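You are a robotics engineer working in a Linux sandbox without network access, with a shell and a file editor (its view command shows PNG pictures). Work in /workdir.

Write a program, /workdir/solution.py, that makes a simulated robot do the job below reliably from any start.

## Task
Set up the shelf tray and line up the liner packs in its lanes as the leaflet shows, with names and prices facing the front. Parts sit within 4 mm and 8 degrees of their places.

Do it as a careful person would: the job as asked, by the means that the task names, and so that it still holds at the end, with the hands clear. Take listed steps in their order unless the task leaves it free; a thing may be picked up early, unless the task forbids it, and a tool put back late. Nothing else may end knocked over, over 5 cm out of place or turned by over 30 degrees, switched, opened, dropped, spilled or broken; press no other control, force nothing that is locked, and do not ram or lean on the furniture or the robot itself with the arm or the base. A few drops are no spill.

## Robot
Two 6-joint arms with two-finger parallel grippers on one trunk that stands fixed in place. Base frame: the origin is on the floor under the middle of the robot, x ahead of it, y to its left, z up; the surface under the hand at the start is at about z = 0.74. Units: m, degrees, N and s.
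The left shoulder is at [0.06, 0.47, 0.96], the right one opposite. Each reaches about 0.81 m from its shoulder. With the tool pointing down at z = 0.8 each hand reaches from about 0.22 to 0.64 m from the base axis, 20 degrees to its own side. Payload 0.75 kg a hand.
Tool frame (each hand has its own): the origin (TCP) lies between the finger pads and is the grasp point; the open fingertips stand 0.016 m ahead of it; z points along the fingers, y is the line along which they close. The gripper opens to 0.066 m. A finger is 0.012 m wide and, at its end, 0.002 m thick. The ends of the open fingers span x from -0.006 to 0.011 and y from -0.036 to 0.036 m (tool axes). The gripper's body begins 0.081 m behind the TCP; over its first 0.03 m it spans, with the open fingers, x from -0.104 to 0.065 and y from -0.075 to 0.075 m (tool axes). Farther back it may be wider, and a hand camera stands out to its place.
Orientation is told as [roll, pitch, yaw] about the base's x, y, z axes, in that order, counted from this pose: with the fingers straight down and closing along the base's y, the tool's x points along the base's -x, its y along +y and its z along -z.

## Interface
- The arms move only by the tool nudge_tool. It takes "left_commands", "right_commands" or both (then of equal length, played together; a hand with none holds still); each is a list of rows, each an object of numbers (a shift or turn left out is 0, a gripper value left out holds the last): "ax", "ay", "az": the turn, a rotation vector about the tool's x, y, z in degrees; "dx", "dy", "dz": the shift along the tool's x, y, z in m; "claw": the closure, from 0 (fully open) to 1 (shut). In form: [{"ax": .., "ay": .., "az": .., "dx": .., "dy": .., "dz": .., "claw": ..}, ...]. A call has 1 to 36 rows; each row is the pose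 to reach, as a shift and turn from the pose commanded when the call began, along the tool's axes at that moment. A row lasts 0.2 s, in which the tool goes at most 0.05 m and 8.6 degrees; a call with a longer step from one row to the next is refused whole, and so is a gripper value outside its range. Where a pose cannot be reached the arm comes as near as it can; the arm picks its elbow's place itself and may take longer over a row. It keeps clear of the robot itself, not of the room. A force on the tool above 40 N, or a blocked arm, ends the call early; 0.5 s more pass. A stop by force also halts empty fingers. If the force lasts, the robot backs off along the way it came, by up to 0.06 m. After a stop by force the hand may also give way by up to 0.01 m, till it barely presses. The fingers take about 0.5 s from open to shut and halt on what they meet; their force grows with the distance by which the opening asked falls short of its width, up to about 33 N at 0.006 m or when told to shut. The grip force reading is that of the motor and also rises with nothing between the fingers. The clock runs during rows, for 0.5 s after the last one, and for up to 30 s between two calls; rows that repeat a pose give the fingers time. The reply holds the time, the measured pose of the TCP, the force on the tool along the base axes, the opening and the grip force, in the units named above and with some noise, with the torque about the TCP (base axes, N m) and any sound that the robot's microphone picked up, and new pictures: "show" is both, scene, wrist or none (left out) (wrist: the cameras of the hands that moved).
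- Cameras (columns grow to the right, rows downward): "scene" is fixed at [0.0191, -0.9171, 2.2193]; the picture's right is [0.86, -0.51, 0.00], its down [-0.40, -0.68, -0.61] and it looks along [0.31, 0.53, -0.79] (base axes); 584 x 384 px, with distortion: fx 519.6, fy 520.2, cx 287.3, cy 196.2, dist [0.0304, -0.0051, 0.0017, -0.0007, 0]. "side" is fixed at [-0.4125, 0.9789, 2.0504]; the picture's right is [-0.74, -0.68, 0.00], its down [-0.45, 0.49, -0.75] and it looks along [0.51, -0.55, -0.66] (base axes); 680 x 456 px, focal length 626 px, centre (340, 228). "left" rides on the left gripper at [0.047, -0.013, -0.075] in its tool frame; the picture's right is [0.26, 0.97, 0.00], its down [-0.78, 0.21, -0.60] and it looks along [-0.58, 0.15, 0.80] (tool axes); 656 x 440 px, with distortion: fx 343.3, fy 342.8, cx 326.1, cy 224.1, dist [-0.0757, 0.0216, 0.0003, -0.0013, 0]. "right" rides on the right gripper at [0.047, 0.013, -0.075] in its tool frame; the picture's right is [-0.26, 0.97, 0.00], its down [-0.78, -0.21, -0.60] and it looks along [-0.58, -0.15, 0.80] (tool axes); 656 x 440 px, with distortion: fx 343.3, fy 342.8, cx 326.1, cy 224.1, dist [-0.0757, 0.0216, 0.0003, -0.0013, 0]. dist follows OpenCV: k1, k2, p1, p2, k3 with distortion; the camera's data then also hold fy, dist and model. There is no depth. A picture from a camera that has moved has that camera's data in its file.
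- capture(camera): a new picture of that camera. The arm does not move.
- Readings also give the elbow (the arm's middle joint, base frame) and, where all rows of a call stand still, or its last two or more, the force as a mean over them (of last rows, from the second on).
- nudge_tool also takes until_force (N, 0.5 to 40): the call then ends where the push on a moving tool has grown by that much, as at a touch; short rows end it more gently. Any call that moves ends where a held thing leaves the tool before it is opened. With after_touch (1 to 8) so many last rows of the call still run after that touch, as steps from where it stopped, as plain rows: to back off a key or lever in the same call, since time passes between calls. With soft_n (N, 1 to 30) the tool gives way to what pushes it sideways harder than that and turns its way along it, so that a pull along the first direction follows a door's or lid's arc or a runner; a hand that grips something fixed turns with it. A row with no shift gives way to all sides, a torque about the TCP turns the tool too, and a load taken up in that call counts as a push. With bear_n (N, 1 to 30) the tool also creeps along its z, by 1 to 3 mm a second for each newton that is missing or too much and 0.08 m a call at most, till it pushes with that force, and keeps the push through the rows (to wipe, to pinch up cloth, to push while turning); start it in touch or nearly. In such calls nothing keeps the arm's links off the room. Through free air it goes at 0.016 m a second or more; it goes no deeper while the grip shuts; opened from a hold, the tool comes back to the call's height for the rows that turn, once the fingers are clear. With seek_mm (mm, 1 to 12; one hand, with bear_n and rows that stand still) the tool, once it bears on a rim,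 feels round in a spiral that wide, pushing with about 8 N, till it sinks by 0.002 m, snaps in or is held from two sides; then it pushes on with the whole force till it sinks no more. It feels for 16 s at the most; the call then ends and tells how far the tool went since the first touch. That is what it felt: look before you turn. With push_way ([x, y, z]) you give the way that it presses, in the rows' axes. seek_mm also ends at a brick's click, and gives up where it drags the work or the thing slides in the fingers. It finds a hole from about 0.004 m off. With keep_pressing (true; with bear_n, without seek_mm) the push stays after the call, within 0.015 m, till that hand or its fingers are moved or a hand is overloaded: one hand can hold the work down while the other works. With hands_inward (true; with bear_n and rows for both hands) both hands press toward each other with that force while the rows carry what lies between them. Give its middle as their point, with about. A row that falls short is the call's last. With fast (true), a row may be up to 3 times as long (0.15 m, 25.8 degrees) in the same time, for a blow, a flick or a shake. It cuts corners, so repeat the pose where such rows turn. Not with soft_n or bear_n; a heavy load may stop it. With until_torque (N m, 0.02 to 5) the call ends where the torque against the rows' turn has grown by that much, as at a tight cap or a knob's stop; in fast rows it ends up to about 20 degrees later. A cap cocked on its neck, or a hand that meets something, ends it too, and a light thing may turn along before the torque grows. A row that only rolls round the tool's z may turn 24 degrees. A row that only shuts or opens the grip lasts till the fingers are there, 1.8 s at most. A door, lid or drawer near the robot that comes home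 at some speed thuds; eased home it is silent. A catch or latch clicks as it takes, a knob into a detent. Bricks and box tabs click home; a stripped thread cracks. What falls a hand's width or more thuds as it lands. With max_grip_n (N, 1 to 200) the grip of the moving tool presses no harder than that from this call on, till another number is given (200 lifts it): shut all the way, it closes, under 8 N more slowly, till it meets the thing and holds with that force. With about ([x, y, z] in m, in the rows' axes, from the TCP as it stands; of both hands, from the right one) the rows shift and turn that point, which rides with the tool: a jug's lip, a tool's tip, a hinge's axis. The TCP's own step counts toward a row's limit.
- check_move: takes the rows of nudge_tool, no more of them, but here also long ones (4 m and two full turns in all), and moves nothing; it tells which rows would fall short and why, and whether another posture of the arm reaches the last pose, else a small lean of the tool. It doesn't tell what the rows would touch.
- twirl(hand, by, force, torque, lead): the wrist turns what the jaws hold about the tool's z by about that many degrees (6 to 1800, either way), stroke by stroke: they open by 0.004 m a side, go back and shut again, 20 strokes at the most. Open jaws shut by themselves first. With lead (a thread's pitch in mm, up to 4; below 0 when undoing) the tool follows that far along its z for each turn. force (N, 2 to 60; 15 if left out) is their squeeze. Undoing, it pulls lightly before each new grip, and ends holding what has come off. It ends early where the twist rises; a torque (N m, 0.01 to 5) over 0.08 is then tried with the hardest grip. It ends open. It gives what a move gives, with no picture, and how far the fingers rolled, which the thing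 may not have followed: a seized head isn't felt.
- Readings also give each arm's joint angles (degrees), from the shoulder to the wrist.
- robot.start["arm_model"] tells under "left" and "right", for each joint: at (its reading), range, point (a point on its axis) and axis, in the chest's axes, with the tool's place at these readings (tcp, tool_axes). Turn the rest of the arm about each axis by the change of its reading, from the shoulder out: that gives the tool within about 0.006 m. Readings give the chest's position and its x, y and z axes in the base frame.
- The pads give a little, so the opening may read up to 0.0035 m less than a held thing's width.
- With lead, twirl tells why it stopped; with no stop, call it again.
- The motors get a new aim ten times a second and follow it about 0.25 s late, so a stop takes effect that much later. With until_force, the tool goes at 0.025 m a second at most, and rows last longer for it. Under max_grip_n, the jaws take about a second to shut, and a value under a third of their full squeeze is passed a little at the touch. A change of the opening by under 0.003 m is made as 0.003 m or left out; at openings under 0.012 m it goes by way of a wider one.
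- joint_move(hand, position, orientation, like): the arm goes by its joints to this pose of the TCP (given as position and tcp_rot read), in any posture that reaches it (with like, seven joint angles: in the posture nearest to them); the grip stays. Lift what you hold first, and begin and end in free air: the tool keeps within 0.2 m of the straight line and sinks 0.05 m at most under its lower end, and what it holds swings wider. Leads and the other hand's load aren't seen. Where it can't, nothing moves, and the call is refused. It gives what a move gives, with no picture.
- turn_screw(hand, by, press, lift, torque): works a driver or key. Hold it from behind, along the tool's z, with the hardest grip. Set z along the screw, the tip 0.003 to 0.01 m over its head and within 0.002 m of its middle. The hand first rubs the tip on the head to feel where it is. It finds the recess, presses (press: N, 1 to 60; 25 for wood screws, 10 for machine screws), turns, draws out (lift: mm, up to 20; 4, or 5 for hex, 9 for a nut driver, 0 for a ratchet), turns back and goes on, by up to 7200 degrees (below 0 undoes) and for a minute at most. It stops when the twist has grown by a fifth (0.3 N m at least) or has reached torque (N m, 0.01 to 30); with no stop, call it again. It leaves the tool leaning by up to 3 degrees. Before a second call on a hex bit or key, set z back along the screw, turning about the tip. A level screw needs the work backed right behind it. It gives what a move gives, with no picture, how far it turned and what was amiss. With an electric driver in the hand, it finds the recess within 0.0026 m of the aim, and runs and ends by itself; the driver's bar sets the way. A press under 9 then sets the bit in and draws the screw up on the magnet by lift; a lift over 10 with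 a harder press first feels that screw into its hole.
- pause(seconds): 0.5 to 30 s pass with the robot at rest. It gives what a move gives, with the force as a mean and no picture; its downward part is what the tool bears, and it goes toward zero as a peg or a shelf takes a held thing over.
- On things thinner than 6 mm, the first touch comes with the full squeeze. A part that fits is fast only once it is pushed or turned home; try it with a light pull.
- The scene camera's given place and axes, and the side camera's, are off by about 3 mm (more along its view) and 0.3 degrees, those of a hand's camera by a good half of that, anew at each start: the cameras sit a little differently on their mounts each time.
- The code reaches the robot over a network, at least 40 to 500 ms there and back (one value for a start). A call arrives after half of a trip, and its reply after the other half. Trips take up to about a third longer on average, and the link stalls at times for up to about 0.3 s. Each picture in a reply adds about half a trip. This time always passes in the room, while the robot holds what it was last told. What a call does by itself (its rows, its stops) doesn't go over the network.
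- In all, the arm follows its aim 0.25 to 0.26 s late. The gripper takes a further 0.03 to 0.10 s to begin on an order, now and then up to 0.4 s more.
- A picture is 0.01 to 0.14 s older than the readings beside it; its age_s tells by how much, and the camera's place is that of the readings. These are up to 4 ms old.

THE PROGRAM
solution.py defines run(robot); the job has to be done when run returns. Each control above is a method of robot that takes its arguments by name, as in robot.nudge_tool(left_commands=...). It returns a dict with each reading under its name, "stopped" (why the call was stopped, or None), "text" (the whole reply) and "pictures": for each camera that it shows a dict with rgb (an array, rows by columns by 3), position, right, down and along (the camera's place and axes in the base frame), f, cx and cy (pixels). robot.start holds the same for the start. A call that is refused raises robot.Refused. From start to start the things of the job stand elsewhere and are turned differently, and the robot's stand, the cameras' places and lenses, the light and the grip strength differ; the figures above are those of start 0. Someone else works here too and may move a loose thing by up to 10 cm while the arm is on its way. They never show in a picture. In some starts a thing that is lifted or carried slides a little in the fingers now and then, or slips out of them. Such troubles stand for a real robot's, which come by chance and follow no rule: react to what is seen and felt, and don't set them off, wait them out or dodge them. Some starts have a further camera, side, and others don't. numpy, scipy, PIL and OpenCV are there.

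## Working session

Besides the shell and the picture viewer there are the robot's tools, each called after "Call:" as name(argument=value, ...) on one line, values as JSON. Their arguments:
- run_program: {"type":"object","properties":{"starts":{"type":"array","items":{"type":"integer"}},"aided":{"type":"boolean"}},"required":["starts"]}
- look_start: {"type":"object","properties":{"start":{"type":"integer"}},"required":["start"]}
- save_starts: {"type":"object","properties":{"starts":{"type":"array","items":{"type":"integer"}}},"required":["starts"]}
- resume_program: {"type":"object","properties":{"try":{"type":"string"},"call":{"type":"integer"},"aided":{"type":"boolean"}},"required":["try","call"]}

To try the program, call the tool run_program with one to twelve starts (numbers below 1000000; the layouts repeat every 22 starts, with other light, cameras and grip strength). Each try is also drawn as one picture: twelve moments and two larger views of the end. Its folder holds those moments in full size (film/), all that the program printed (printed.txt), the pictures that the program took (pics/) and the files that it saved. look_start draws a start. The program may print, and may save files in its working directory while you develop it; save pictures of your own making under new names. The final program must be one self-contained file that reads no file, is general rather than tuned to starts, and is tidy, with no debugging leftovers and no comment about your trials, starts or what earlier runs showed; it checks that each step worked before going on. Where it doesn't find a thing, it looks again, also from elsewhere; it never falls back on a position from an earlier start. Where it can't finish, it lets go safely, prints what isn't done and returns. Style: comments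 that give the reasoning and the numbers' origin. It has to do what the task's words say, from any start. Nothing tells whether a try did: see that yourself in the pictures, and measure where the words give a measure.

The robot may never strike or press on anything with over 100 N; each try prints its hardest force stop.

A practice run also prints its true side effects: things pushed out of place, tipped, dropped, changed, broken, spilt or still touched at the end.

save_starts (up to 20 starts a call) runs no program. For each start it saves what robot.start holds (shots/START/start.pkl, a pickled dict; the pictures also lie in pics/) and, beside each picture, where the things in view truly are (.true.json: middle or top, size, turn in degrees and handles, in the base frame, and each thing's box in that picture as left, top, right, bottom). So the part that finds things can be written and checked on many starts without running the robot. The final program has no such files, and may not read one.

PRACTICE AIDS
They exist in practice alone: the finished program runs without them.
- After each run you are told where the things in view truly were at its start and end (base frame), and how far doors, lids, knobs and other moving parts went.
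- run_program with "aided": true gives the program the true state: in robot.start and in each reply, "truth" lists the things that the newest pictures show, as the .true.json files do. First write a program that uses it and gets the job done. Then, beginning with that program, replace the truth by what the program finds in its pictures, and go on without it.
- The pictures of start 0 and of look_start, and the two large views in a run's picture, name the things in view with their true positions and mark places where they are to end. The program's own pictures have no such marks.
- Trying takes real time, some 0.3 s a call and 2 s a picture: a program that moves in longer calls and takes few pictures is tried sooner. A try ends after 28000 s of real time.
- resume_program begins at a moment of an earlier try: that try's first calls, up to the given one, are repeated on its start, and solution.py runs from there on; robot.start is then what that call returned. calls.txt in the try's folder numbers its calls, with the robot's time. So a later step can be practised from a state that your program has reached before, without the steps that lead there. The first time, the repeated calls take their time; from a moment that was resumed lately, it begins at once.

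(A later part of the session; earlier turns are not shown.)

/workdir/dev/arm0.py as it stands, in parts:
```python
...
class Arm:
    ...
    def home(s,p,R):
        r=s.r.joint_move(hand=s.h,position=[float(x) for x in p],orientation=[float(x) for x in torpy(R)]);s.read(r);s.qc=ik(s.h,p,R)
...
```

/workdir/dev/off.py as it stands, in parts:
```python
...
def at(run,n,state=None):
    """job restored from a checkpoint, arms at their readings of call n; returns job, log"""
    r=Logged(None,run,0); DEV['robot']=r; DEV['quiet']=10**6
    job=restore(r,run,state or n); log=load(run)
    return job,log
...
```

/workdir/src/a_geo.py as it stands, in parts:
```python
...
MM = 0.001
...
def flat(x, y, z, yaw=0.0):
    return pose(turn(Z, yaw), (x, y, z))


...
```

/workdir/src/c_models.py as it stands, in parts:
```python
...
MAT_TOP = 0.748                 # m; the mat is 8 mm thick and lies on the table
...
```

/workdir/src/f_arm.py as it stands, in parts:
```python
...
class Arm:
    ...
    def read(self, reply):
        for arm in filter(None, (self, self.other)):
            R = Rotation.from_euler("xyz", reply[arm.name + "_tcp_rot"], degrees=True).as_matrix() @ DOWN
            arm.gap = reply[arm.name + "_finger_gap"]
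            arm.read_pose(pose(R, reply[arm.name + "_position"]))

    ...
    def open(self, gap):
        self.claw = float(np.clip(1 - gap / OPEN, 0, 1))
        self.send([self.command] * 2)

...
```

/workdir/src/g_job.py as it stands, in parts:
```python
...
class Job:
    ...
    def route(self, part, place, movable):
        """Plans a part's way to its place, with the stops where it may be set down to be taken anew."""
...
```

```bash
cd /workdir && cat dev/harness.py | head -150; cat dev/off.py
```

```text
# ================================================================ dev harness
import pickle, time, os, glob, traceback
np.set_printoptions(precision=1, suppress=True, linewidth=200)
def mmdeg(x): return np.r_[np.asarray(x)[:3]/MM,np.asarray(x)[3:]/DEG]
class EndOfLog(BaseException): pass
class Logged:
    """Wraps the robot: replays the first calls from a log, records the rest."""
    def __init__(s, robot, replay=None, n=0):
        s.robot=robot; s.log=[]; s.old=[]; s.Refused=robot.Refused if robot else type('Refused',(Exception,),{})
        if replay:
            d=pickle.load(open(f'/workdir/runs/{replay}/log.pkl','rb')); s.start=s.thaw(d[0][2]); s.old=d[1:n+1]; s.log=[d[0]]
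        else:
            s.start=robot.start; s.log=[('start',{},s.freeze(robot.start))]
        s.last=s.start
    def freeze(s,r):
        return dict(r,text=r.get('text','')[-700:] if r.get('stopped') or 'sound' in r.get('text','') else '',pictures={k:dict(p,rgb=cv2.imencode('.png',np.asarray(p['rgb']))[1]) for k,p in r.get('pictures',{}).items()})
    def thaw(s,r): return dict(r,pictures={k:dict(p,rgb=cv2.imdecode(p['rgb'],1)) for k,p in r['pictures'].items()})
    def __getattr__(s,name):
        def call(**kw):
            k=len(s.log)-1
            if k<len(s.old):
                n0,kw0,r=s.old[k]
                if n0!=name or set(kw0)!=set(kw) or any(len(kw0[a])!=len(kw[a]) for a in kw if a.endswith('commands')): print('REPLAY DIVERGES at',k+1,n0,name); raise EndOfLog
                s.log.append(s.old[k]); r=s.thaw(r); s.last=dict(s.last,**r); return r
            if s.robot is None: raise EndOfLog
            r=getattr(s.robot,name)(**kw); s.log.append((name,kw,s.freeze(r))); s.last=dict(s.last,**r)
            if r.get('stopped'): say('!! stopped:',r['stopped'][:110])
            for line in r['text'].split('\n'):
                if 'sound' in line or 'short' in line or 'reach' in line: say('!!',line[:150])
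            return r
        return call
DEV=dict(robot=None,quiet=0,draw=None)
def main(r): real_run(r)
real_run=globals().get('run')
def ncall(): return len(DEV['robot'].log)-1
def say(*a):
    if ncall()>=DEV['quiet']:
        if DEV.get('file'):
            with open('say.txt','a') as f: print(f'[{ncall()}]',*a,file=f)
        if not DEV.get('file') or str(a[0]).startswith(('FORGET','FREE HANDS after S','!!')): print(f'[{ncall()}]',*a,flush=True)
def brief(a):
    if isinstance(a,Arm): return a.name[0].upper()
    if isinstance(a,(Part,Place)): return a.kind+str(np.r_[a.world()[:3,3]/MM,yaw_of(a.world())].round().astype(int).tolist()).replace(' ','')
    return None
def spy(cls,name,after=None,before=None):
    f=getattr(cls,name)
    def g(self,*a,**k):
        if before: before(self,*a,**k)
        r=f(self,*a,**k)
        if after: after(r,self,*a,**k)
        return r
    setattr(cls,name,g)
def truth_of(part):
    c=apply(part.world(),part.height/2*Z); T=[t for t in DEV['robot'].last.get('truth',[]) if part.kind.split()[-1] in t['name']]
    if not T: return ''
    t=min(T,key=lambda t:np.linalg.norm(t['centre']-c)); return f"true-est {(t['centre']-c)/MM} yaw {t['yaw']} tilt {t['tilt']}"
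def fit_done(r,self,view,things,scene,frame,prior,least=.6):
    what=things[0].kind if isinstance(things[0],Part) else 'tray' if len(things)==1 else 'fingers'
    say(f'    fit {what} {"ok" if self.good else "BAD"} {self.share:.2f} n={self.count} moved',mmdeg(self.moved),'sd',mmdeg(np.sqrt(np.diag(self.covariance)))) if DEV.get('fits') or (not self.good and DEV.get('bad')) else None
    if DEV['draw'] and ncall()>=DEV['quiet']: DEV['draw'](view,self,what)
spy(Fit,'__init__',fit_done)
spy(Job,'locate_tray',lambda r,s: say('tray at',s.tray.T[:2,3]/MM,yaw_of(s.tray.T)))
spy(Job,'calibrate',lambda r,s,a: say('calibrated',a.name,a.errors[:6],a.errors[6:9]/MM,'mount',mmdeg(difference(camera_mount(a.side),a.mount))))
spy(Job,'survey',lambda r,s,*a,**k: say('survey ->',len(s.parts),'missing',s.missing()))
spy(Job,'drag_tray',lambda r,s,goal,*a,**k: say('tray off goal by',mmdeg(difference(goal,s.tray.T))))
spy(Job,'measure',lambda r,s,v,arm,p: say('   measure',arm.name[0],r,brief(p),'held' if p.parent in[a.tool for a in s.arms] else '',truth_of(p)) if DEV.get('more') or not r else None)
def grip_text(G): return f'tip {apply(G,TIP)/MM} tilt {np.degrees(np.arctan2(G[0,2],-G[2,2])):.0f} lean {np.degrees(np.arcsin(G[2,1])):.0f} cam {G[2,0]:.1f}'
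spy(Job,'grasp',before=lambda s,arm,p,G: say('grasp',brief(arm),brief(p),grip_text(G)),after=lambda r,s,arm,p,G: say('  picked',r,'gap',round(arm.gap/MM,1)) if DEV.get('more') or not r else None)
spy(Job,'put',before=lambda s,arm,p,g: say(' put at',(inv(s.tray.T)@g)[:3,3]/MM,grip_text(inv(p.T))))
spy(Job,'release',lambda r,s,arm,p,T: say('  released',brief(p),truth_of(p) if p in s.parts else 'LOST'))
def fill_done(r,s,pl):
    if ncall()>DEV.get('fill0',0): say('DONE',pl.kind,mmdeg(pl.offset(pl.part)),truth_rel(pl),'t',DEV['robot'].last['time'])
spy(Job,'fill',fill_done,lambda s,pl: DEV.update(fill0=ncall()))
spy(Arm,'line',lambda r,s,T,*a,**k: say('      line',s.name[0],'z %.0f'%((apply(T,TIP)[2]-MAT_TOP)/MM),'miss',s.miss(T,TIP)/MM,rotvec(s.tool.T[:3,:3]@T[:3,:3].T)/DEG,'F',DEV['robot'].last[s.name+'_force']) if DEV.get('lines') else None)
def dev_run(robot,main,replay=None,n=0,**opts):
    DEV.update(opts); DEV['robot']=r=Logged(robot,replay,n); DEV['quiet']=opts.get('quiet',n); t0=time.process_time()
    try: main(r)
    except EndOfLog: print('end of log')
    except Exception: traceback.print_exc(file=__import__('sys').stdout)
    finally:
        print('calls',ncall(),'time',r.last['time'],'cpu',round(time.process_time()-t0))
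        if robot: pickle.dump(r.log,open('log.pkl','wb')); pickle.dump(DEV.get('meas',[]),open('meas.pkl','wb'))
def save_cal(job): pickle.dump([(a.errors,a.doubt,a.mount) for a in job.arms]+[job.home],open('cal.pkl','wb'))
def save_fit(view,fit,what):
    im=(255*(np.clip(view.rgb[...,::-1],0,255)/255.)**0.7).astype('uint8').copy(); o=fit.outline
    T=fit.frame.T; fit.frame.T=fit.start@step(fit.moved)
    if len(o.thing):
        m=o.misfit() if hasattr(o,'edge') and len(o.edge)==len(o.thing) else None
        for i,p in enumerate(view.project(o.points())):
            c=(0,255,255) if m is None else ((0,255,0) if abs(m[i])<1.2 and o.clarity[i]>0.3 else (0,0,255))
            cv2.circle(im,tuple(np.round(p*16).astype(int)),14,c,-1,cv2.LINE_AA,4)
    fit.frame.T=T; cv2.putText(im,f'{what} {fit.share:.2f} {fit.count}',(5,40),0,.7,(0,255,255),2)
    DEV['nfit']=DEV.get('nfit',0)+1; os.makedirs('fits',exist_ok=True); cv2.imwrite(f'fits/{ncall():04d}_{DEV["nfit"]:03d}_{what.replace(" ","")}.jpg',im)
ARM_STATE='errors doubt mount bias drag claw command command_known q gap'.split()
def checkpoint(job):
    if any(a.held for a in job.arms): return
    d=dict(arms=[{k:getattr(a,k) for k in ARM_STATE} for a in job.arms],tray=job.tray.T,mat=job.mat.world(),home=job.home,
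           parts=[(p.kind,p.world(),p.parent is job.tray,p.shape is SHAPES[p.kind,True]) for p in job.parts],
           places=[job.parts.index(p.part) if p.part else None for p in job.places])
    os.makedirs('states',exist_ok=True); pickle.dump(d,open(f'states/{ncall()}.pkl','wb'))
def restore(r,run,n):
    """The job as it stood after call n of a try."""
    job=Job(r); d=pickle.load(open(f'/workdir/runs/{run}/states/{n}.pkl','rb'))
    r.log=pickle.load(open(f'/workdir/runs/{run}/log.pkl','rb'))[:n+1]
    for a,s in zip(job.arms,d['arms']): a.__dict__.update(s); a.tool.T=a.pose_at(a.q)
    job.tray.T,job.home=d['tray'],d['home']; job.mat.put(d['mat']); job.searched=True
    for kind,T,inside,standing in d['parts']:
        p=Part(kind,T,standing); p.put(T,job.tray if inside else None); job.parts.append(p)
    for p,k in zip(job.places,d['places']): p.part=None if k is None else job.parts[k]
    return job
spy(Job,'prepare',lambda r,s: save_cal(s))
def inspected(r,s,places):
    for pl in places:
        if pl.part: say('INSPECT',pl.kind,pl.filled(),mmdeg(pl.offset(pl.part)),truth_rel(pl))
spy(Job,'inspect',inspected)
spy(Job,'free_hands',before=lambda s: say('FREE HANDS after '+repr(__import__('sys').exc_info()[1])))
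spy(Job,'forget',before=lambda s,p: say('FORGET',brief(p),'held' if p in[a.held for a in s.arms] else ''))
def truth_rel(pl):
    # the true offset of the nearest thing of that kind from the place, in the tray's frame, from the newest pictures
    seen={};tray=None
    for n,kw,r in DEV['robot'].log[::-1]:
        if not r.get('pictures') or not r.get('truth'): continue
        tray=tray or next((t for t in r['truth'] if 'tray' in t['name']),None)
        if not tray: continue
        T=flat(*tray['centre'][:2],MAT_TOP,tray['yaw']+90)@pl.T; c=apply(T,KINDS[pl.kind][2]*MM/2*Z)
        for t in r['truth']:
            if pl.kind.split()[-1] in t['name'] and np.linalg.norm(t['centre']-c)<.02: return f"TRUE {(T[:3,:3].T@(t['centre']-c))/MM} yaw {t['yaw']} tilt {t['tilt']}"
    return ''
for _n in ('fill','pull_tray','push_tray','prepare','inspect'): spy(Job,_n,lambda r,s,*a: checkpoint(s))
def snapshot(job):
    tag=lambda p: 'tray' if p.parent is job.tray else None if p.parent is None else [a.tool for a in job.arms].index(p.parent)
    return dict(arms=[{k:getattr(a,k) for k in ('errors','mount','q','gap')} for a in job.arms],tray=job.tray.T,mat=job.mat.world(),home=job.home,
                parts=[(p.kind,p.T,tag(p),p.shape is SHAPES[p.kind,True]) for p in job.parts],places=[job.parts.index(p.part) if p.part in job.parts else None for p in job.places])
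def m0(s,v,arm,p=None): DEV.setdefault('meas',[]).append(dict(call=ncall(),arm=s.arms.index(arm),part=s.parts.index(p) if p in s.parts else None,before=snapshot(s),by=__import__('sys')._getframe(2).f_code.co_name))
def m1(r,s,v,arm,p=None): DEV['meas'][-1].update(ok=bool(r),tray=s.tray.T,T=p.world() if p else None)
spy(Job,'measure',m1,m0); spy(Job,'see_tray',m1,m0)

spy(Job,'push',before=lambda s,pl,arm,G: say('push',arm.name,mmdeg(pl.offset(pl.part)),grip_text(G)))
for _n in ('slide','coax'): spy(Job,_n,before=lambda s,p,g,arm,G,_n=_n: say(_n,arm.name,grip_text(G),[mmdeg(pl.offset(p)) for pl in s.places if pl.part is p]))
def go_on(run,n):
    def main(r):
        job=restore(r,run,n)
        try:
            if not any(p.part for p in job.places): job.insist(job.pull_tray)
            if not job.places[12].part: job.complete(job.places[:-3]); job.insist(job.push_tray)
            job.complete(job.places)
        except Stuck as e: print('STUCK',e)
        job.free_hands()
# offline helper: exec src + harness
exec(open('/workdir/dev/vz.py').read())
exec(open('/workdir/dev/harness.py').read())
def load(run): return pickle.load(open(f'/workdir/runs/{run}/log.pkl','rb'))
def thaw(r): return Logged.thaw(None,r)
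def calibrated(run):
    """A job after locate_tray and calibration, replayed."""
    r=Logged(None,run,10**6); DEV['robot']=r; DEV['quiet']=10**6
    job=Job(r); c=pickle.load(open('/workdir/dev/cal009.pkl' if run=='009_start0' else f'/workdir/runs/{run}/cal.pkl','rb'))
    job.tray.T=job.home=c[2]; job.mat.put(job.tray.T@shift(2*MM))
    for a,x in zip(job.arms,c): a.errors,a.doubt,a.mount=x
    return job,r
def views(job,log,a,b):
    for k in range(a,min(b,len(log))):
        n,kw,r=log[k]
        for arm in job.arms:
            if arm.name+'_position' in r: arm.read(r)
        if n=='capture' and kw['camera'] in('left','right'):
            arm=job.arms[kw['camera']=='right']; p=thaw(r)['pictures'][arm.name]
            arm.read_pose(shift(*-arm.camera_shift)@camera_pose(p)@inv(camera_mount(arm.side)))
            yield k,arm,arm.view(p)
def true_plates(job):
    T=job.home
    L=[('divider',38,-160,0),('divider',38,-210,0),('divider',38,-260,0),('back plate',38,-313.5,0),('fence',38,-370,0),('rose ticket',-132,-200,-90),('plain ticket',-132,-310,-90)]
    return [Part(k,T@flat(x*MM,y*MM,0,a)) for k,x,y,a in L]
def commands(log):
    """(k, side, command rows in joints, q before, q after, reply)"""
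    at={};q={}
    def rd(r,h,s): return solve(s,pose(Rotation.from_euler("xyz", r[h + "_tcp_rot"], degrees=True).as_matrix() @ DOWN,r[h+'_position']))
    for k,(n,kw,r) in enumerate(log):
        for h,s in (('left',1),('right',-1)):
            if h+'_position' not in r: continue
            new=rd(r,h,s)
            if n=='joint_move' and kw['hand']==h:
                at[h]=pose(Rotation.from_euler("xyz", kw['orientation'], degrees=True).as_matrix() @ DOWN,kw['position'])
            if n=='nudge_tool' and h+'_commands' in kw:
                Ts=[at[h]@step(np.array([row.get(c,0) for c in ("dx", "dy", "dz", "ax", "ay", "az")])*(1,1,1,DEG,DEG,DEG)) for row in kw[h+'_commands']]
                yield k,s,np.array([solve(s,at[h])]+[solve(s,T) for T in Ts]),q[h],new,r
                at[h]=Ts[-1] if not r['stopped'] else chain(s,new)[2]
            q[h]=new
def jac(s,q):
    T=chain(s,q)[2];J=[]
    for e in np.eye(6):
        U=chain(s,q+1e-4*e)[2];J.append(np.r_[U[:3,3]-T[:3,3],rotvec(U[:3,:3]@T[:3,:3].T)]/(1e-4*DEG))
    return np.array(J).T
def plot(x,y,c=None,title='',W=400,H=300):
    im=np.full((H,W,3),255,'uint8');x=np.asarray(x,float);y=np.asarray(y,float)
    if not len(x): return im
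    lo=np.array([x.min(),y.min()]);hi=np.array([x.max(),y.max()])+1e-9
    P=lambda a,b:(int(30+(a-lo[0])/(hi[0]-lo[0])*(W-40)),int(H-20-(b-lo[1])/(hi[1]-lo[1])*(H-45)))
    cv2.line(im,P(lo[0],0),P(hi[0],0),(200,200,200));cv2.line(im,P(0,lo[1]),P(0,hi[1]),(200,200,200))
    pal=[(255,0,0),(0,0,255),(0,160,0),(0,160,255),(200,0,200),(0,0,0)]
    for i in range(len(x)): cv2.circle(im,P(x[i],y[i]),2,pal[int(c[i])%6 if c is not None else 0],-1)
    cv2.putText(im,f'x {lo[0]:.2f}..{hi[0]:.2f}  y {lo[1]:.2f}..{hi[1]:.2f}',(30,H-4),0,.45,(0,0,0));cv2.putText(im,title,(60,14),0,.5,(0,0,0))
    return im
def torques(s,q,r):
    h='left' if s>0 else 'right'; J=jac(s,q); T=chain(s,q)[2]
    Jw=J[:3]+np.cross(J[3:].T,-HAND*T[:3,2]).T
    return np.r_[(Jw.T@r[h+'_force'])[:3],(J[3:].T@r[h+'_torque'])[3:]]
def at(run,n,state=None):
    """job restored from a checkpoint, arms at their readings of call n; returns job, log"""
    r=Logged(None,run,0); DEV['robot']=r; DEV['quiet']=10**6
    job=restore(r,run,state or n); log=load(run)
    return job,log
def view_at(job,log,n):
    k=max(k for k in range(n) if 'left_position' in log[k][2]); job.arms[0].read(log[k][2])
    return next(views(job,log,n,n+1))[1:]
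def meas(run): return pickle.load(open(f'/workdir/runs/{run}/meas.pkl','rb'))
def rebuild(log,m):
    """(job, arm, view, part) just before a logged measurement"""
    r=Logged.__new__(Logged); r.robot=None; r.log=log[:m['call']+1]; r.old=[]; r.Refused=Exception; r.start=r.last=thaw(log[0][2]); DEV['robot']=r; DEV['quiet']=10**6
    job=Job(r); d=m['before']
    for a,s in zip(job.arms,d['arms']): a.__dict__.update(s); a.tool.T=a.pose_at(a.q)
    job.tray.T,job.home=d['tray'],d['home']; job.mat.put(d['mat'])
    for kind,T,tag,standing in d['parts']:
        p=Part(kind,T,standing); p.parent=job.tray if tag=='tray' else None if tag is None else job.arms[tag].tool; job.parts.append(p)
        if tag in (0,1): job.arms[tag].held=p
    for p,k in zip(job.places,d['places']): p.part=None if k is None else job.parts[k]
    arm=job.arms[m['arm']]; k=max(k for k in range(m['call']+1) if log[k][0]=='capture' and log[k][1]['camera']==arm.name)
    job.truth=log[k][2]['truth']
    return job,arm,arm.view(thaw(log[k][2])['pictures'][arm.name]),None if m['part'] is None else job.parts[m['part']]
def true_of(job,part):
    c=apply(part.world(),part.height/2*Z); T=[t for t in job.truth if part.kind.split()[-1] in t['name']]
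    return min(T,key=lambda t:np.linalg.norm(t['centre']-c)) if T else None
def true_tray(job): return next((t for t in job.truth if 'tray' in t['name']),None)
```

```bash
cd /workdir && for f in runs/0[23]*/say.txt runs/0[12]*/printed.txt; do grep -H "measure . False" $f | grep -v held | awk -v f=$f '{ if (match($0,/true-est \[[^]]*\]/)) { s=substr($0,RSTART+10,RLENGTH-11); n=split(s,a," "); if (a[1]*a[1]+a[2]*a[2]>500) print $0 } }' | head -1; done 2>/dev/null | cut -c1-200
```

```text
runs/020_start11/say.txt:[281]    measure l False plain pack[551,224,748,-90]  true-est [-35.8   5.4  -4.5] yaw -81.0 tilt 85
runs/020_start2/say.txt:[334]    measure l False plain pack[463,276,748,-120]  true-est [ 93.6 -16.3   0.5] yaw 127.0 tilt 0
runs/022_start5/say.txt:[248]    measure l False plain pack[441,318,748,-93]  true-est [-0.8 99.3  0.5] yaw -95.0 tilt 0
runs/022_start6/say.txt:[411]    measure l False plain pack[655,420,748,-93]  true-est [-21.    8.5   0.5] yaw -93.0 tilt 0
runs/026_start5/say.txt:[407]    measure l False plain pack[651,424,748,-86]  true-est [-19.7 -47.3   0.5] yaw -84.0 tilt 0
runs/026_start8/say.txt:[390]    measure l False plain pack[663,220,748,-86]  true-est [-49.3 -29.8   0.5] yaw -80.0 tilt 0
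runs/028_start7/say.txt:[428]    measure l False plain pack[553,321,748,-90]  true-est [-33.4  40.    0.5] yaw -88.0 tilt 0
runs/028_start9/say.txt:[453]    measure l False plain pack[629,195,748,-175]  true-est [ 25.6 -60.9   0.5] yaw -170.0 tilt 0
runs/030_start10/say.txt:[326]    measure l False plain pack[537,332,748,-110]  true-est [ 24.4 -21.7   0.5] yaw -112.0 tilt 0
runs/030_start13/say.txt:[614]    measure l False rose pack[649,323,748,-97]  true-est [24.5 60.2  0.5] yaw -95.0 tilt 0
runs/030_start14/say.txt:[285]    measure l False plain pack[444,318,748,-93]  true-est [30.1 75.5  0.5] yaw -91.0 tilt 0
runs/031_start17/say.txt:[664]    measure l False rose pack[558,422,748,-92]  true-est [-87.9   7.1   0.5] yaw -92.0 tilt 0
runs/031_start18/say.txt:[575]    measure l False rose pack[448,172,748,-96]  true-est [-23.9  11.7   0.5] yaw -95.0 tilt 0
runs/031_start24/say.txt:[416]    measure l False plain pack[664,379,748,-86]  true-est [-58.9  -1.9   0.5] yaw -87.0 tilt 0
runs/032_start28/say.txt:[410]    measure l False plain pack[661,215,748,-85]  true-est [-54.8  28.8   0.5] yaw -87.0 tilt 0
runs/032_start32/say.txt:[554]    measure l False rose pack[655,316,748,-97]  true-est [  3.3 -70.8   0.5] yaw -98.0 tilt 0
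runs/032_start33/say.txt:[197]    measure l False plain pack[449,220,748,-94]  true-est [21.5 59.9  0.5] yaw -95.0 tilt 0
runs/032_start34/say.txt:[264]    measure l False plain pack[552,314,748,-90]  true-est [-13.7  43.8   0.5] yaw -92.0 tilt 0
runs/037_start43/say.txt:[381]    measure l False plain pack[651,210,748,-86]  true-est [-29.  -84.8   0.5] yaw -82.0 tilt 0
runs/020_start11/printed.txt:[281]    measure l False plain pack[551,224,748,-90]  true-est [-35.8   5.4  -4.5] yaw -81.0 tilt 85
runs/020_start2/printed.txt:[334]    measure l False plain pack[463,276,748,-120]  true-est [ 93.6 -16.3   0.5] yaw 127.0 tilt 0
runs/022_start5/printed.txt:[248]    measure l False plain pack[441,318,748,-93]  true-est [-0.8 99.3  0.5] yaw -95.0 tilt 0
runs/022_start6/printed.txt:[411]    measure l False plain pack[655,420,748,-93]  true-est [-21.    8.5   0.5] yaw -93.0 tilt 0
runs/026_start5/printed.txt:[407]    measure l False plain pack[651,424,748,-86]  true-est [-19.7 -47.3   0.5] yaw -84.0 tilt 0
runs/026_start8/printed.txt:[390]    measure l False plain pack[663,220,748,-86]  true-est [-49.3 -29.8   0.5] yaw -80.0 tilt 0
runs/028_start7/printed.txt:[428]    measure l False plain pack[553,321,748,-90]  true-est [-33.4  40.    0.5] yaw -88.0 tilt 0
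runs/028_start9/printed.txt:[453]    measure l False plain pack[629,195,748,-175]  true-est [ 25.6 -60.9   0.5] yaw -170.0 tilt 0
```

```bash
cd /workdir && cat src/d_fit.py
```

```text
# ---------------------------------------------------------------- fitting shapes to pictures

def camera_pose(picture):
    axes = np.array([picture["right"], picture["down"], picture["along"]], float).T
    return pose(Rotation.from_matrix(axes).as_matrix(), picture["position"])


class View:
    """A picture with its lens and the frame of its camera."""

    def __init__(self, picture, frame=None):
        self.frame = frame or Frame(camera_pose(picture))
        self.f = np.array([picture["f"], picture.get("fy", picture["f"])], float)
        self.centre = np.array([picture["cx"], picture["cy"]], float)
        self.dist = np.array(picture.get("dist", np.zeros(5)), float)
        self.rgb = cv2.GaussianBlur(np.asarray(picture["rgb"], np.float32), (0, 0), 0.7)
        self.free = np.ones(self.rgb.shape[:2], bool)

    def eye(self):
        return self.frame.world()[:3, 3]

    def pixels(self, local):
        depth = np.maximum(local[..., 2], 1e-3)
        x, y = local[..., 0] / depth, local[..., 1] / depth
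        k1, k2, p1, p2, k3 = self.dist
        r2 = np.minimum(x * x + y * y, 2)       # the lens polynomial only holds inside the picture
        radial = 1 + r2 * (k1 + r2 * (k2 + r2 * k3))
        u = x * radial + 2 * p1 * x * y + p2 * (r2 + 2 * x * x)
        v = y * radial + 2 * p2 * x * y + p1 * (r2 + 2 * y * y)
        return np.stack([u, v], -1) * self.f + self.centre

    def project(self, points):
        return self.pixels(apply(inv(self.frame.world()), points))

    def rays(self, uv):
        K = np.array([[self.f[0], 0, self.centre[0]], [0, self.f[1], self.centre[1]], [0, 0, 1]])
        xy = cv2.undistortPoints(np.asarray(uv, float).reshape(-1, 1, 2), K, self.dist).reshape(-1, 2)
        return np.c_[xy, np.ones(len(xy))] @ self.frame.world()[:3, :3].T

    def shows(self, uv, margin=3):
        h, w = self.free.shape
        u, v = uv[..., 0], uv[..., 1]
        inside = (u > margin) & (u < w - 1 - margin) & (v > margin) & (v < h - 1 - margin)
        return inside & self.free[np.clip(v, 0, h - 1).astype(int), np.clip(u, 0, w - 1).astype(int)]

    def sees(self, points, things):
        """Which of the points are in the picture and not behind one of the things."""
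        return self.shows(self.project(points)) & (cast(things, self.eye(), points - self.eye())[0] > 0.99)

    def colours(self, things, pitch):
        """The colour that the things give to every pitch-th pixel, or -1."""
        h, w = self.free.shape
        grid = np.stack(np.meshgrid(np.arange(pitch // 2, w, pitch), np.arange(pitch // 2, h, pitch)), -1)
        return cast(things, self.eye(), self.rays(grid))[1].reshape(grid.shape[:2])

    def hide(self, things, margin=6):
        """Leaves the pixels of these things out of all measurements."""
        hit = (self.colours(things, 4) >= 0).astype(np.uint8)
        hit = cv2.resize(hit, self.free.shape[::-1], interpolation=cv2.INTER_NEAREST)
        self.free &= cv2.dilate(hit, np.ones((2 * margin + 1,) * 2)) == 0


def sample(image, uv):
    uv = uv.astype(np.float32)
    return cv2.remap(image, uv[..., 0], uv[..., 1], cv2.INTER_LINEAR, borderMode=cv2.BORDER_REPLICATE)


def evolve(score, first, later, rounds):
    """A random search for the best of six standard normal numbers; score(candidates, round) rates many at once."""
    random = np.random.default_rng(0)
    candidates = random.normal(size=(first, 6))
    candidates[0] = 0
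    for k in range(rounds):
        best = candidates[np.argsort(0.5 * (candidates ** 2).sum(1) - score(candidates, k))[:30]]
        # New candidates lie round the best ones, scattered as these differ among themselves.
        a, b, c = (best[random.integers(n, size=later)] for n in (15, 30, 30))
        candidates = np.r_[best, a + 0.5 * (b - c) + random.normal(size=a.shape) * 0.1 * 0.78 ** k]
    return best[0]


class Outline:
    """Points on the visible outlines of some things, with the change of colour expected across them."""

    def __init__(self, view, things, scene):
        self.view, self.things = view, things
        found = [self.silhouette(i) for i in range(len(things))]
        self.thing, self.local, along, outward, own = (np.concatenate(column) for column in zip(*found))
        if not len(own):
            return
        points = self.points()
        uv = view.project(points)
        tangent = view.project(points + 1e-4 * along) - uv
        normal = unit(tangent[:, ::-1] * (1, -1) + 1e-12)
        normal *= np.sign(((view.project(points + 1e-4 * outward) - uv) * normal).sum(1))[:, None]
        depth = apply(inv(view.frame.world()), points)[:, 2]
        # One ray just inside the outline tells that it is visible, two outside what lies behind it.
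        rays = view.rays(np.concatenate([uv + k * normal for k in (-0.3, 1.0, 2.5)]))
        distance, colour = (a.reshape(3, -1) for a in cast(scene, view.eye(), rays))
        keep = ((colour[0] == own) & (np.abs(distance[0] - depth) < 0.01 + 0.03 * depth) & (colour[1] >= 0)
                & (colour[1] == colour[2]) & (distance[1] > depth - 0.006) & CONTRAST[own, colour[1]].any(1))
        self.thing, self.local, self.normal = self.thing[keep], self.local[keep], normal[keep]
        self.contrast = CONTRAST[own, colour[1]][keep]

    def silhouette(self, i, spacing=4):
        shape, T = self.things[i].shape, self.things[i].world()
        to_camera = inv(self.view.frame.world()) @ T
        sight = inv(to_camera)[:3, 3] - shape.a
        edges = np.nonzero(((sight * shape.n1).sum(1) > 0) != ((sight * shape.n2).sum(1) > 0))[0]
        run = shape.b - shape.a
        counts = (np.linalg.norm(run[edges], axis=1) / (0.7 * MM)).astype(int) + 1
        e, n = np.repeat(edges, counts), np.repeat(counts, counts)
        along = (np.arange(len(e)) - np.repeat(np.cumsum(counts) - counts, counts) + 0.5) / n
        local = shape.a[e] + along[:, None] * run[e]
        seen = apply(to_camera, local)
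        uv = self.view.pixels(seen)
        length = np.linalg.norm(self.view.pixels(apply(to_camera, local + run[e] / n[:, None])) - uv, axis=1)
        length = np.minimum(length, spacing) * (self.view.shows(uv) & (seen[:, 2] > 0.02))
        pick = np.nonzero(np.diff(np.cumsum(length) // spacing, prepend=0))[0]
        e = e[pick]
        return (np.full(len(e), i), local[pick], unit(run[e]) @ T[:3, :3].T,
                (shape.n1[e] + shape.n2[e]) @ T[:3, :3].T, shape.colour[shape.solid[e]])

    def points(self):
        T = np.array([thing.world() for thing in self.things])[self.thing]
        return np.einsum("nij,nj->ni", T[:, :3, :3], self.local) + T[:, :3, 3]

    def linearise(self, frame):
        """The points' pixels, and their change (n, 2, 6) with a small step of a frame."""
        points, T = self.points(), frame.world()
        uv = self.view.project(points)
        by_shift = np.stack([(self.view.project(points + 1e-6 * e) - uv) / 1e-6 for e in np.eye(3)], -1)
        by_turn = np.cross((points - T[:3, 3])[:, None], by_shift)
        sign = -1 if self.view.frame.within(frame) and not self.things[0].within(frame) else 1
        return uv, sign * np.concatenate([by_shift @ T[:3, :3], by_turn @ T[:3, :3]], -1)

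    def measure(self, reach):
        """Finds the edge that goes with each point, up to reach pixels off, and how clear it is (0 to 1)."""
        uv = self.view.project(self.points())
        offsets = np.arange(-reach - 1, reach + 1.01, 0.5)
        line = uv[:, None] + offsets[:, None] * self.normal[:, None]
        rgb, way = sample(self.view.rgb, line), unit(self.contrast)[:, None]
        # The ratio of colours picks the edge in any light; their difference places it without bias.
        ratio = (np.log((rgb[:, 4:] + 10) / (rgb[:, :-4] + 10)) * way).sum(2) * self.view.shows(line[:, 2:-2], 1)
        slope = ((rgb[:, 4:] - rgb[:, :-4]) / (rgb[:, -1:] + 10) * way).sum(2)
        offsets, rows = offsets[2:-2], np.arange(len(uv))
        j = (ratio * np.exp(-0.5 * (offsets / reach) ** 2)).argmax(1)
        for _ in range(2):
            j = np.clip(j, 1, len(offsets) - 2)
            j = j - 1 + np.argmax([slope[rows, j + k] for k in (-1, 0, 1)], 0)
        peak = (j > 0) & (j < len(offsets) - 1)
        j = np.clip(j, 1, len(offsets) - 2)
        a, b, c = (slope[rows, j + k] for k in (-1, 0, 1))
        offset = offsets[j] + 0.5 * np.clip(0.5 * (a - c) / np.minimum(a - 2 * b + c, -1e-8), -1, 1)
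        self.edge = uv + offset[:, None] * self.normal
        strength = ratio[rows, j] / np.linalg.norm(self.contrast, axis=1)
        self.clarity = np.clip(4 * strength, 0, 1) * peak * (ratio[rows, j] > 0.05)

    def misfit(self):
        return ((self.view.project(self.points()) - self.edge) * self.normal).sum(1)


class Fit:
    """Moves a frame, within its prior covariance, so that the things' outlines lie on the picture's edges.

    The frame is that of the things or of the camera. It is put back unless the fit is good: share is the part
    of the outline that lies on an edge, count the number of such points.
    """

    def __init__(self, view, things, scene, frame, prior, least=0.6):
        self.view, self.frame, self.start = view, frame, frame.T
        self.root, self.covariance = np.linalg.cholesky(prior), prior
        self.share = self.count = 0
        slack = 1.75 if COLOUR_NAMES.index("black") in things[0].shape.colour else 1     # glossy black edges wander
        for reach in (None, 5, 3.5, 2.5, 2):
            if reach in (None, 5, 2.5):
                self.outline = Outline(view, things, scene)
            if len(self.outline.thing) < 10:
                break
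            self.refine(reach * slack) if reach else self.search()
        else:
            on_edge = (np.abs(self.outline.misfit()) < 1.2 * slack) & (self.outline.clarity > 0.3)
            self.share, self.count = on_edge.mean(), on_edge.sum()
        self.moved = difference(self.start, frame.T)
        self.good = self.share >= least and self.count >= (12 if things[0].shape.half.max() < 0.03 else 20)     # tickets are small
        if not self.good:
            frame.T = self.start

    def search(self):
        """Scores random poses from the whole prior, on ever sharper pictures."""
        uv, J = self.outline.linearise(self.frame)
        k = np.unique(np.linspace(0, len(uv) - 1, 250).astype(int))
        uv, J, contrast, normal = uv[k], J[k] @ self.root, self.outline.contrast[k], self.outline.normal[k]
        way = contrast / (contrast ** 2).sum(1)[:, None]
        weights = np.c_[way * normal[:, :1], way * normal[:, 1:]].astype(np.float32)
        scatter = np.sqrt(6 * np.mean(J ** 2))
        logs, (h, w) = np.log(self.view.rgb + 10), self.view.free.shape

        def score(candidates, k):
            blur = max(min(scatter / 4, 6) * 0.78 ** k, 1.3)
            image = cv2.GaussianBlur(logs, (0, 0), blur)
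            gradient = np.dstack([cv2.Sobel(image, -1, 1, 0), cv2.Sobel(image, -1, 0, 1)]) * self.view.free[..., None]
            gradient[[0, -1]] = gradient[:, [0, -1]] = 0
            u = np.clip(uv[:, 0] + candidates @ J[:, 0].T + 0.5, 0, w - 1).astype(int)
            v = np.clip(uv[:, 1] + candidates @ J[:, 1].T + 0.5, 0, h - 1).astype(int)
            # Sobel's gain is 8; a blurred edge of the expected contrast has the slope 0.4 / blur.
            match = np.einsum("pnc,nc->pn", gradient[v, u], weights) * (blur / 3.2)
            return np.clip(match, -0.15, 0.6).sum(1)

        if scatter > 1.5:
            self.frame.T = self.start @ step(self.root @ evolve(score, 3000 if scatter > 10 else 800, 600, 8))

    def refine(self, reach):
        outline = self.outline
        outline.measure(reach)
        for _ in range(4):
            uv, J = outline.linearise(self.frame)
            J, r = np.einsum("ni,nik->nk", outline.normal, J) @ self.root, ((uv - outline.edge) * outline.normal).sum(1)
            # Neighbouring points err alike, so each counts as if it were half the reach off.
            w = outline.clarity / (1 + (r / (0.3 * reach)) ** 2) ** 2 / (0.5 * reach) ** 2
            left = np.linalg.inv(np.eye(6) + J.T @ (J * w[:, None]))
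            slope = np.linalg.solve(self.root, difference(self.start, self.frame.T)) + J.T @ (w * r)
            self.frame.T = self.frame.T @ step(-self.root @ left @ slope)
        self.covariance = self.root @ left @ self.root.T


def fit_print(view, pack, scene, prior, least_seen=0.6):
    """Moves a pack so that the print on its top matches the picture. Returns the correlation, or 0 if poor."""
    root, start, others = np.linalg.cholesky(prior), pack.world(), [t for t in scene if t is not pack]
    to_camera = inv(view.frame.world()) @ start
    pixels_per_mm = view.f[0] * MM / np.linalg.norm(apply(to_camera, pack.height * Z))

    def matcher(blur, pitch, at, channel, waves_only=False):
        points, rgb = (a.reshape(-1, 3) for a in pack_print(pack.kind, blur, pitch))
        seen = view.sees(apply(start @ step(root @ at), points), others)
        if seen.mean() < least_seen * (0.5 if waves_only else 1):
            return None
        points, expected = points[seen], channel(rgb[seen])
        image = channel(cv2.GaussianBlur(view.rgb, (0, 0), 0.8 * blur * pixels_per_mm))
        # Light falls unevenly on the dome: plain slopes are taken out of both picture and print.
        across = points[:, 1:2] == np.unique(points[:, 1]) if waves_only else np.c_[np.ones(len(points)), points[:, 1]]
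        slopes = np.linalg.qr(np.c_[across, points[:, 0]])[0]
        # Behind the waves nothing is printed lighter than the film, so what is lighter there is a highlight.
        lettered = points[:, 1] > -9 * MM
        film = lettered & (expected >= np.median(expected[lettered]))
        expected = unit(expected - slopes @ (slopes.T @ expected))

        def compare(candidates):
            x = candidates @ root.T
            moved = points @ Rotation.from_rotvec(x[:, 3:]).as_matrix().transpose(0, 2, 1) + x[:, None, :3]
            values = sample(image, view.pixels(apply(to_camera, moved))).astype(float)
            values[:, lettered] = np.minimum(values[:, lettered], np.median(values[:, film], 1, keepdims=True))
            return unit(values - values @ slopes @ slopes.T + 1e-9), expected
        return compare

    # Hue tells the print from other edges; green, which is sharper, then places it.
    by_hue = matcher(2.0, 3.0, np.zeros(6), lambda rgb: -tint(pack.kind, rgb))
    if not by_hue:
        return 0
    found = evolve(lambda candidates, _: 200 * np.dot(*by_hue(candidates)), 800, 200, 8)
    by_green = matcher(1.2, 1.5, found, lambda rgb: rgb[..., 1])
    if not by_green:
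        return 0

    def residuals(candidates):
        values, expected = by_green(candidates)
        return np.c_[30 * (values - expected * (values @ expected)[:, None]), 0.25 * candidates]

    def slopes(z):
        return (residuals(z + 0.03 * np.eye(6)) - residuals(z - 0.03 * np.eye(6))).T / 0.06

    # The loss discounts highlights on the film.
    found = least_squares(lambda z: residuals(z[None])[0], found, slopes, loss="soft_l1", f_scale=0.3, max_nfev=15).x
    # A straight coloured edge can match the stripes of the print, but not what varies along them.
    by_waves = matcher(1.2, 1.5, found, lambda rgb: -tint(pack.kind, rgb), waves_only=True)
    if not by_waves:
        return 0
    hue, green, waves = (np.dot(*compare(found[None]))[0] for compare in (by_hue, by_green, by_waves))
    if hue + green < 1.24 or waves < 0.35:
        return 0
    pack.put(start @ step(root @ found), pack.parent)
    return (hue + green + waves) / 3
```

```bash
cd /workdir && cat > dev/t90.py <<'E'
exec(open('/workdir/dev/off.py').read())
import sys
run=sys.argv[1]; n=int(sys.argv[2])
job,log=at(run,n)
print('home',job.home[:3,3]/MM,'tray',job.tray.T[:3,3]/MM)
packs=[p for p in job.parts if p.is_pack and p.parent is not job.tray]
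job.parts=[p for p in job.parts if p not in packs[1:]]
p=packs[0]; place=next(pl for pl in job.places if pl.kind==p.kind and not pl.part)
y0=job.home[1,3]
for yaw in (-90,-130,180,135):
    print('yaw',yaw)
    for x in (700,680,660,640,620,600):
        row=[]
        for y in (60,90,120,150,180,210,250,300,350,400):
            p.T=flat(x*MM,y0+y*MM,MAT_TOP,yaw)
            c=job.route(p,place,[])[0]
            row.append('%5.1f'%c)
        print(x,' '.join(row),flush=True)
E
ls runs/037_start43/states runs/037_start44/states | tr '\n' ' '; for s in 20 22 37 38 39 40 41 42 43 44 55 77; do head -1 runs/037_start$s/say.txt; done
```

```text
runs/037_start43/states: 152.pkl 212.pkl 237.pkl 263.pkl 300.pkl 338.pkl 374.pkl 545.pkl 586.pkl 624.pkl 662.pkl 68.pkl 706.pkl 725.pkl 765.pkl 787.pkl 844.pkl 86.pkl 867.pkl 894.pkl  runs/037_start44/states: 100.pkl 157.pkl 222.pkl 318.pkl 343.pkl 383.pkl 419.pkl 485.pkl 541.pkl 575.pkl 612.pkl 651.pkl 703.pkl 722.pkl 751.pkl 775.pkl 80.pkl 834.pkl 860.pkl 889.pkl [3] tray at [546.2  46.2] 0.2365548059711976
[3] tray at [556.6  55.7] 0.16466901712646423
[3] tray at [539.7  54.6] 0.12409743654034104
[3] tray at [542.3  50.1] 0.17440021640018183
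[3] tray at [536.9  43.5] 0.08909428730948431
[3] tray at [548.2  -0.5] -0.06561572152943053
[3] tray at [551.2   4.7] -0.09585494940892961
[3] tray at [559.1  39.9] -0.17560969779057164
[3] tray at [542.1  45.3] -0.24658848332335534
[3] tray at [542.6  35.8] 0.3568426420256548
[3] tray at [553.1 -50.7] -0.23122348062478337
[3] tray at [561.8 -51.3] 0.14923263834445327
```

```bash
cd /workdir && time python3 dev/t90.py 037_start43 300; time python3 dev/t90.py 037_start55 $(ls runs/037_start55/states | sed 's/.pkl//' | sort -n | sed -n 6p)
```

```text
home [542.1  45.3 748. ] tray [417.9  45.9 748. ]
yaw -90
700   inf   inf   inf  16.8  14.1  12.9   9.3   7.7   7.0   6.8
680   inf  16.9  13.4  12.5   9.7   8.0   7.2   6.7   6.0   6.2
660   inf  12.7   9.1   7.0   6.4   5.5   4.5   4.1   4.0   3.9
640   9.4   6.7   6.3   5.3   4.4   4.1   4.0   3.9   3.9   3.9
620   inf   6.3   4.6   4.2   4.0   3.2   2.1   1.6   1.6   1.7
600   inf   4.3   3.0   1.7   1.0   0.7   0.4   0.2   0.0   0.0
yaw -130
700   inf   inf   inf   inf  12.5   7.7   7.1   6.9   5.3   4.6
680   inf   inf   inf  11.2   7.5   7.0   6.3   4.4   4.2   4.1
660   inf   inf   inf   7.1   6.9   5.4   4.2   4.0   4.0   4.0
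640   inf  11.9   7.0   6.8   4.6   4.1   4.0   3.9   3.9   3.9
620   inf   7.0   6.8   4.4   4.0   3.9   3.9   2.7   1.1   0.8
600   inf   6.8   4.4   4.0   3.9   3.9   1.7   0.5   0.0   0.0
yaw 180
700   inf  18.2  13.3  10.4   6.4   6.3   6.6   7.3   7.2   7.2
680   inf  12.5  11.2   9.2   6.1   6.1   6.4   6.6   6.2   6.4
660   inf   inf   9.6   7.5   5.9   6.0   5.5   5.4   5.4   5.4
640  13.0   8.7   6.9   6.4   5.5   5.4   5.2   5.0   5.0   2.7
620   7.7   6.1   5.7   5.4   5.2   5.0   5.0   1.3   0.7   0.6
600   6.1   5.5   5.4   5.0   4.9   2.7   0.8   0.6   0.2   0.1
yaw 135
700   inf   8.9   7.3   6.9   6.5   6.4   6.2   6.0   6.0   6.1
680   inf   7.2   6.4   6.4   6.0   6.0   5.8   5.7   5.7   5.7
660  15.9   6.6   6.3   6.1   5.8   5.7   5.5   5.5   5.5   5.5
640   7.9   6.7   6.2   6.1   5.8   5.6   5.4   5.3   5.2   2.8
620   inf   9.6   6.3   6.0   5.8   5.6   4.9   1.3   0.8   0.7
600   7.2   6.8   6.4   5.8   4.5   2.8   0.9   0.6   0.1   0.0
home [553.1 -50.7 748. ] tray [431.9 -50.7 748.1]
yaw -90
700   inf   inf   inf   inf   inf  14.3   8.4   7.4   6.8   5.9
680   inf   inf   inf  16.6  10.6   8.0   6.4   4.8   4.4   4.4
660   inf   inf  15.5   9.5   7.0   5.4   4.6   4.4   4.4   4.4
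640   inf  19.3   8.4   5.8   4.8   4.4   4.4   2.8   1.9   1.8
620   inf   7.5   5.5   4.7   4.4   2.6   1.4   1.3   1.3   1.3
600   7.3   5.5   4.7   3.0   1.5   1.3   1.3   1.3   1.3   1.3
yaw -130
700   inf   inf   inf   inf   inf   inf  14.8  13.3  10.9  10.5
680   inf   inf   inf   inf   inf  16.6  13.3  10.1   8.4   7.8
660   inf   inf   inf   inf  16.9  13.4   9.0   7.4   7.3   7.0
640   inf   inf   inf   inf  11.6   8.1   7.3   7.3   6.8   5.7
620   inf   inf   inf  10.1   7.5   7.3   7.3   5.0   4.6   4.5
600   inf   inf   9.4   7.3   7.3   6.5   4.7   4.4   4.4   4.4
yaw 180
700   inf   inf   inf  16.4  11.4   8.2   7.7   7.5   8.4   8.0
680   inf   inf  20.1  12.8   8.2   7.7   7.3   7.6   8.0   7.6
660   inf  20.2  14.0  10.9   7.7   7.3   7.1   7.3   7.5   7.4
640   inf  18.7  13.2   8.8   7.3   7.0   7.0   7.2   7.1   7.0
620   inf   inf  12.6   8.5   7.0   6.8   6.9   7.0   6.8   6.6
600  13.9  11.0   7.5   7.0   6.7   6.7   6.8   6.7   6.6   6.3
yaw 135
700   inf   inf   inf  10.9   9.1   7.8   7.6   7.3   7.0   7.0
680   inf   inf  10.6   9.0   8.1   7.5   7.3   7.0   6.8   6.7
660   inf   inf   9.4   8.6   7.8   7.5   7.1   6.8   6.6   6.5
640   inf   inf   9.6   8.5   7.9   7.5   7.1   6.8   6.5   6.4
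620  11.7  16.4   9.1   8.6   8.2   7.5   7.1   6.8   6.5   6.3
600  10.5   9.1   8.6   8.2   8.0   7.5   7.1   6.7   6.5   6.3
real	0m41.413s
user	0m40.850s
sys	0m0.250s

real	0m38.923s
user	0m38.378s
sys	0m0.203s
```

```bash
cd /workdir && for d in runs/0[123]*; do f=$d/say.txt; [ -f $f ] || f=$d/printed.txt; c=$(grep -c "" $f); h=$(grep -h "FORGET.*held" $f | cut -c1-60 | tr '\n' ';'); [ -n "$h" ] && echo "$d $h"; done; echo; ls -d runs/0[23]* | wc -l; for d in runs/0[23]*; do tail -3 $d/printed.txt | grep -h "Not " | sed "s|^|$d |" | cut -c1-160; done
```

```text
runs/020_start11 [277] FORGET plain pack[448,221,836,-93] held;
runs/020_start3 [219] FORGET divider[576,-172,767,3] held;
runs/022_start5 [270] FORGET plain pack[433,415,821,-95] held;
runs/022_start6 [401] FORGET plain pack[655,432,834,-86] held;
runs/024_start3 [295] FORGET plain pack[433,275,834,-94] held;[358] FORGET plain pack[676,381,834,-86] held;
runs/025_start3 [295] FORGET plain pack[440,275,833,-93] held;[356] FORGET plain pack[660,380,832,-86] held;[420] FORGET plain pack[660,166,829,-84] held;
runs/028_start10 [96] FORGET back plate[513,-129,833,32] held;
runs/030_start10 [314] FORGET plain pack[557,308,832,-103] held;
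runs/030_start16 [516] FORGET rose pack[550,245,829,-6] held;
runs/031_start17 [581] FORGET rose pack[453,211,833,-96] held;
runs/032_start26 [621] FORGET rose pack[533,446,772,-36] held;
runs/037_start22 [339] FORGET divider[595,-102,753,1] held;
runs/037_start40 [369] FORGET plain pack[630,325,833,-43] held;[436] FORGET plain pack[433,294,769,-91] held;

68
runs/020_start1 Not in place: divider, divider, divider, plain pack, plain pack, plain pack, plain pack, rose pack, rose pack, rose pack, rose pack, fence, plai
runs/020_start11 Not in place: plain pack, plain pack, plain pack, rose pack, rose pack, rose pack, rose pack, fence, plain ticket, rose ticket.
runs/020_start2 Not in place: rose pack, fence, plain ticket, rose ticket.
runs/020_start3 Not in place: divider, plain pack, plain pack, plain pack, plain pack, rose pack, rose pack, rose pack, rose pack, fence, plain ticket, rose tic
runs/022_start1 Not in place: plain pack, rose pack, rose pack, rose pack, rose pack, fence, plain ticket, rose ticket.
runs/022_start2 Not in place: back plate.
runs/022_start5 Not in place: fence, plain ticket, rose ticket.
runs/022_start6 Not in place: plain pack, plain pack, rose pack, rose pack, rose pack, rose pack, fence, plain ticket, rose ticket.
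runs/026_start1 Not in place: divider, divider, plain pack, plain pack, plain pack, plain pack, rose pack, rose pack, rose pack, rose pack, fence, plain ticket,
runs/026_start7 Not in place: plain pack, plain pack.
runs/026_start8 Not in place: rose pack, fence, plain ticket, rose ticket.
runs/026_start9 Not in place: plain pack, fence, plain ticket, rose ticket.
runs/028_start10 Not in place: back plate, divider, divider, divider, plain pack, plain pack, plain pack, plain pack, rose pack, rose pack, rose pack, rose pack
runs/032_start33 Not finished: the rose pack is out of reach.
runs/032_start33 Not in place: rose pack, rose pack, rose pack, rose pack, fence, plain ticket, rose ticket.
runs/032_start36 Not in place: rose pack.
```

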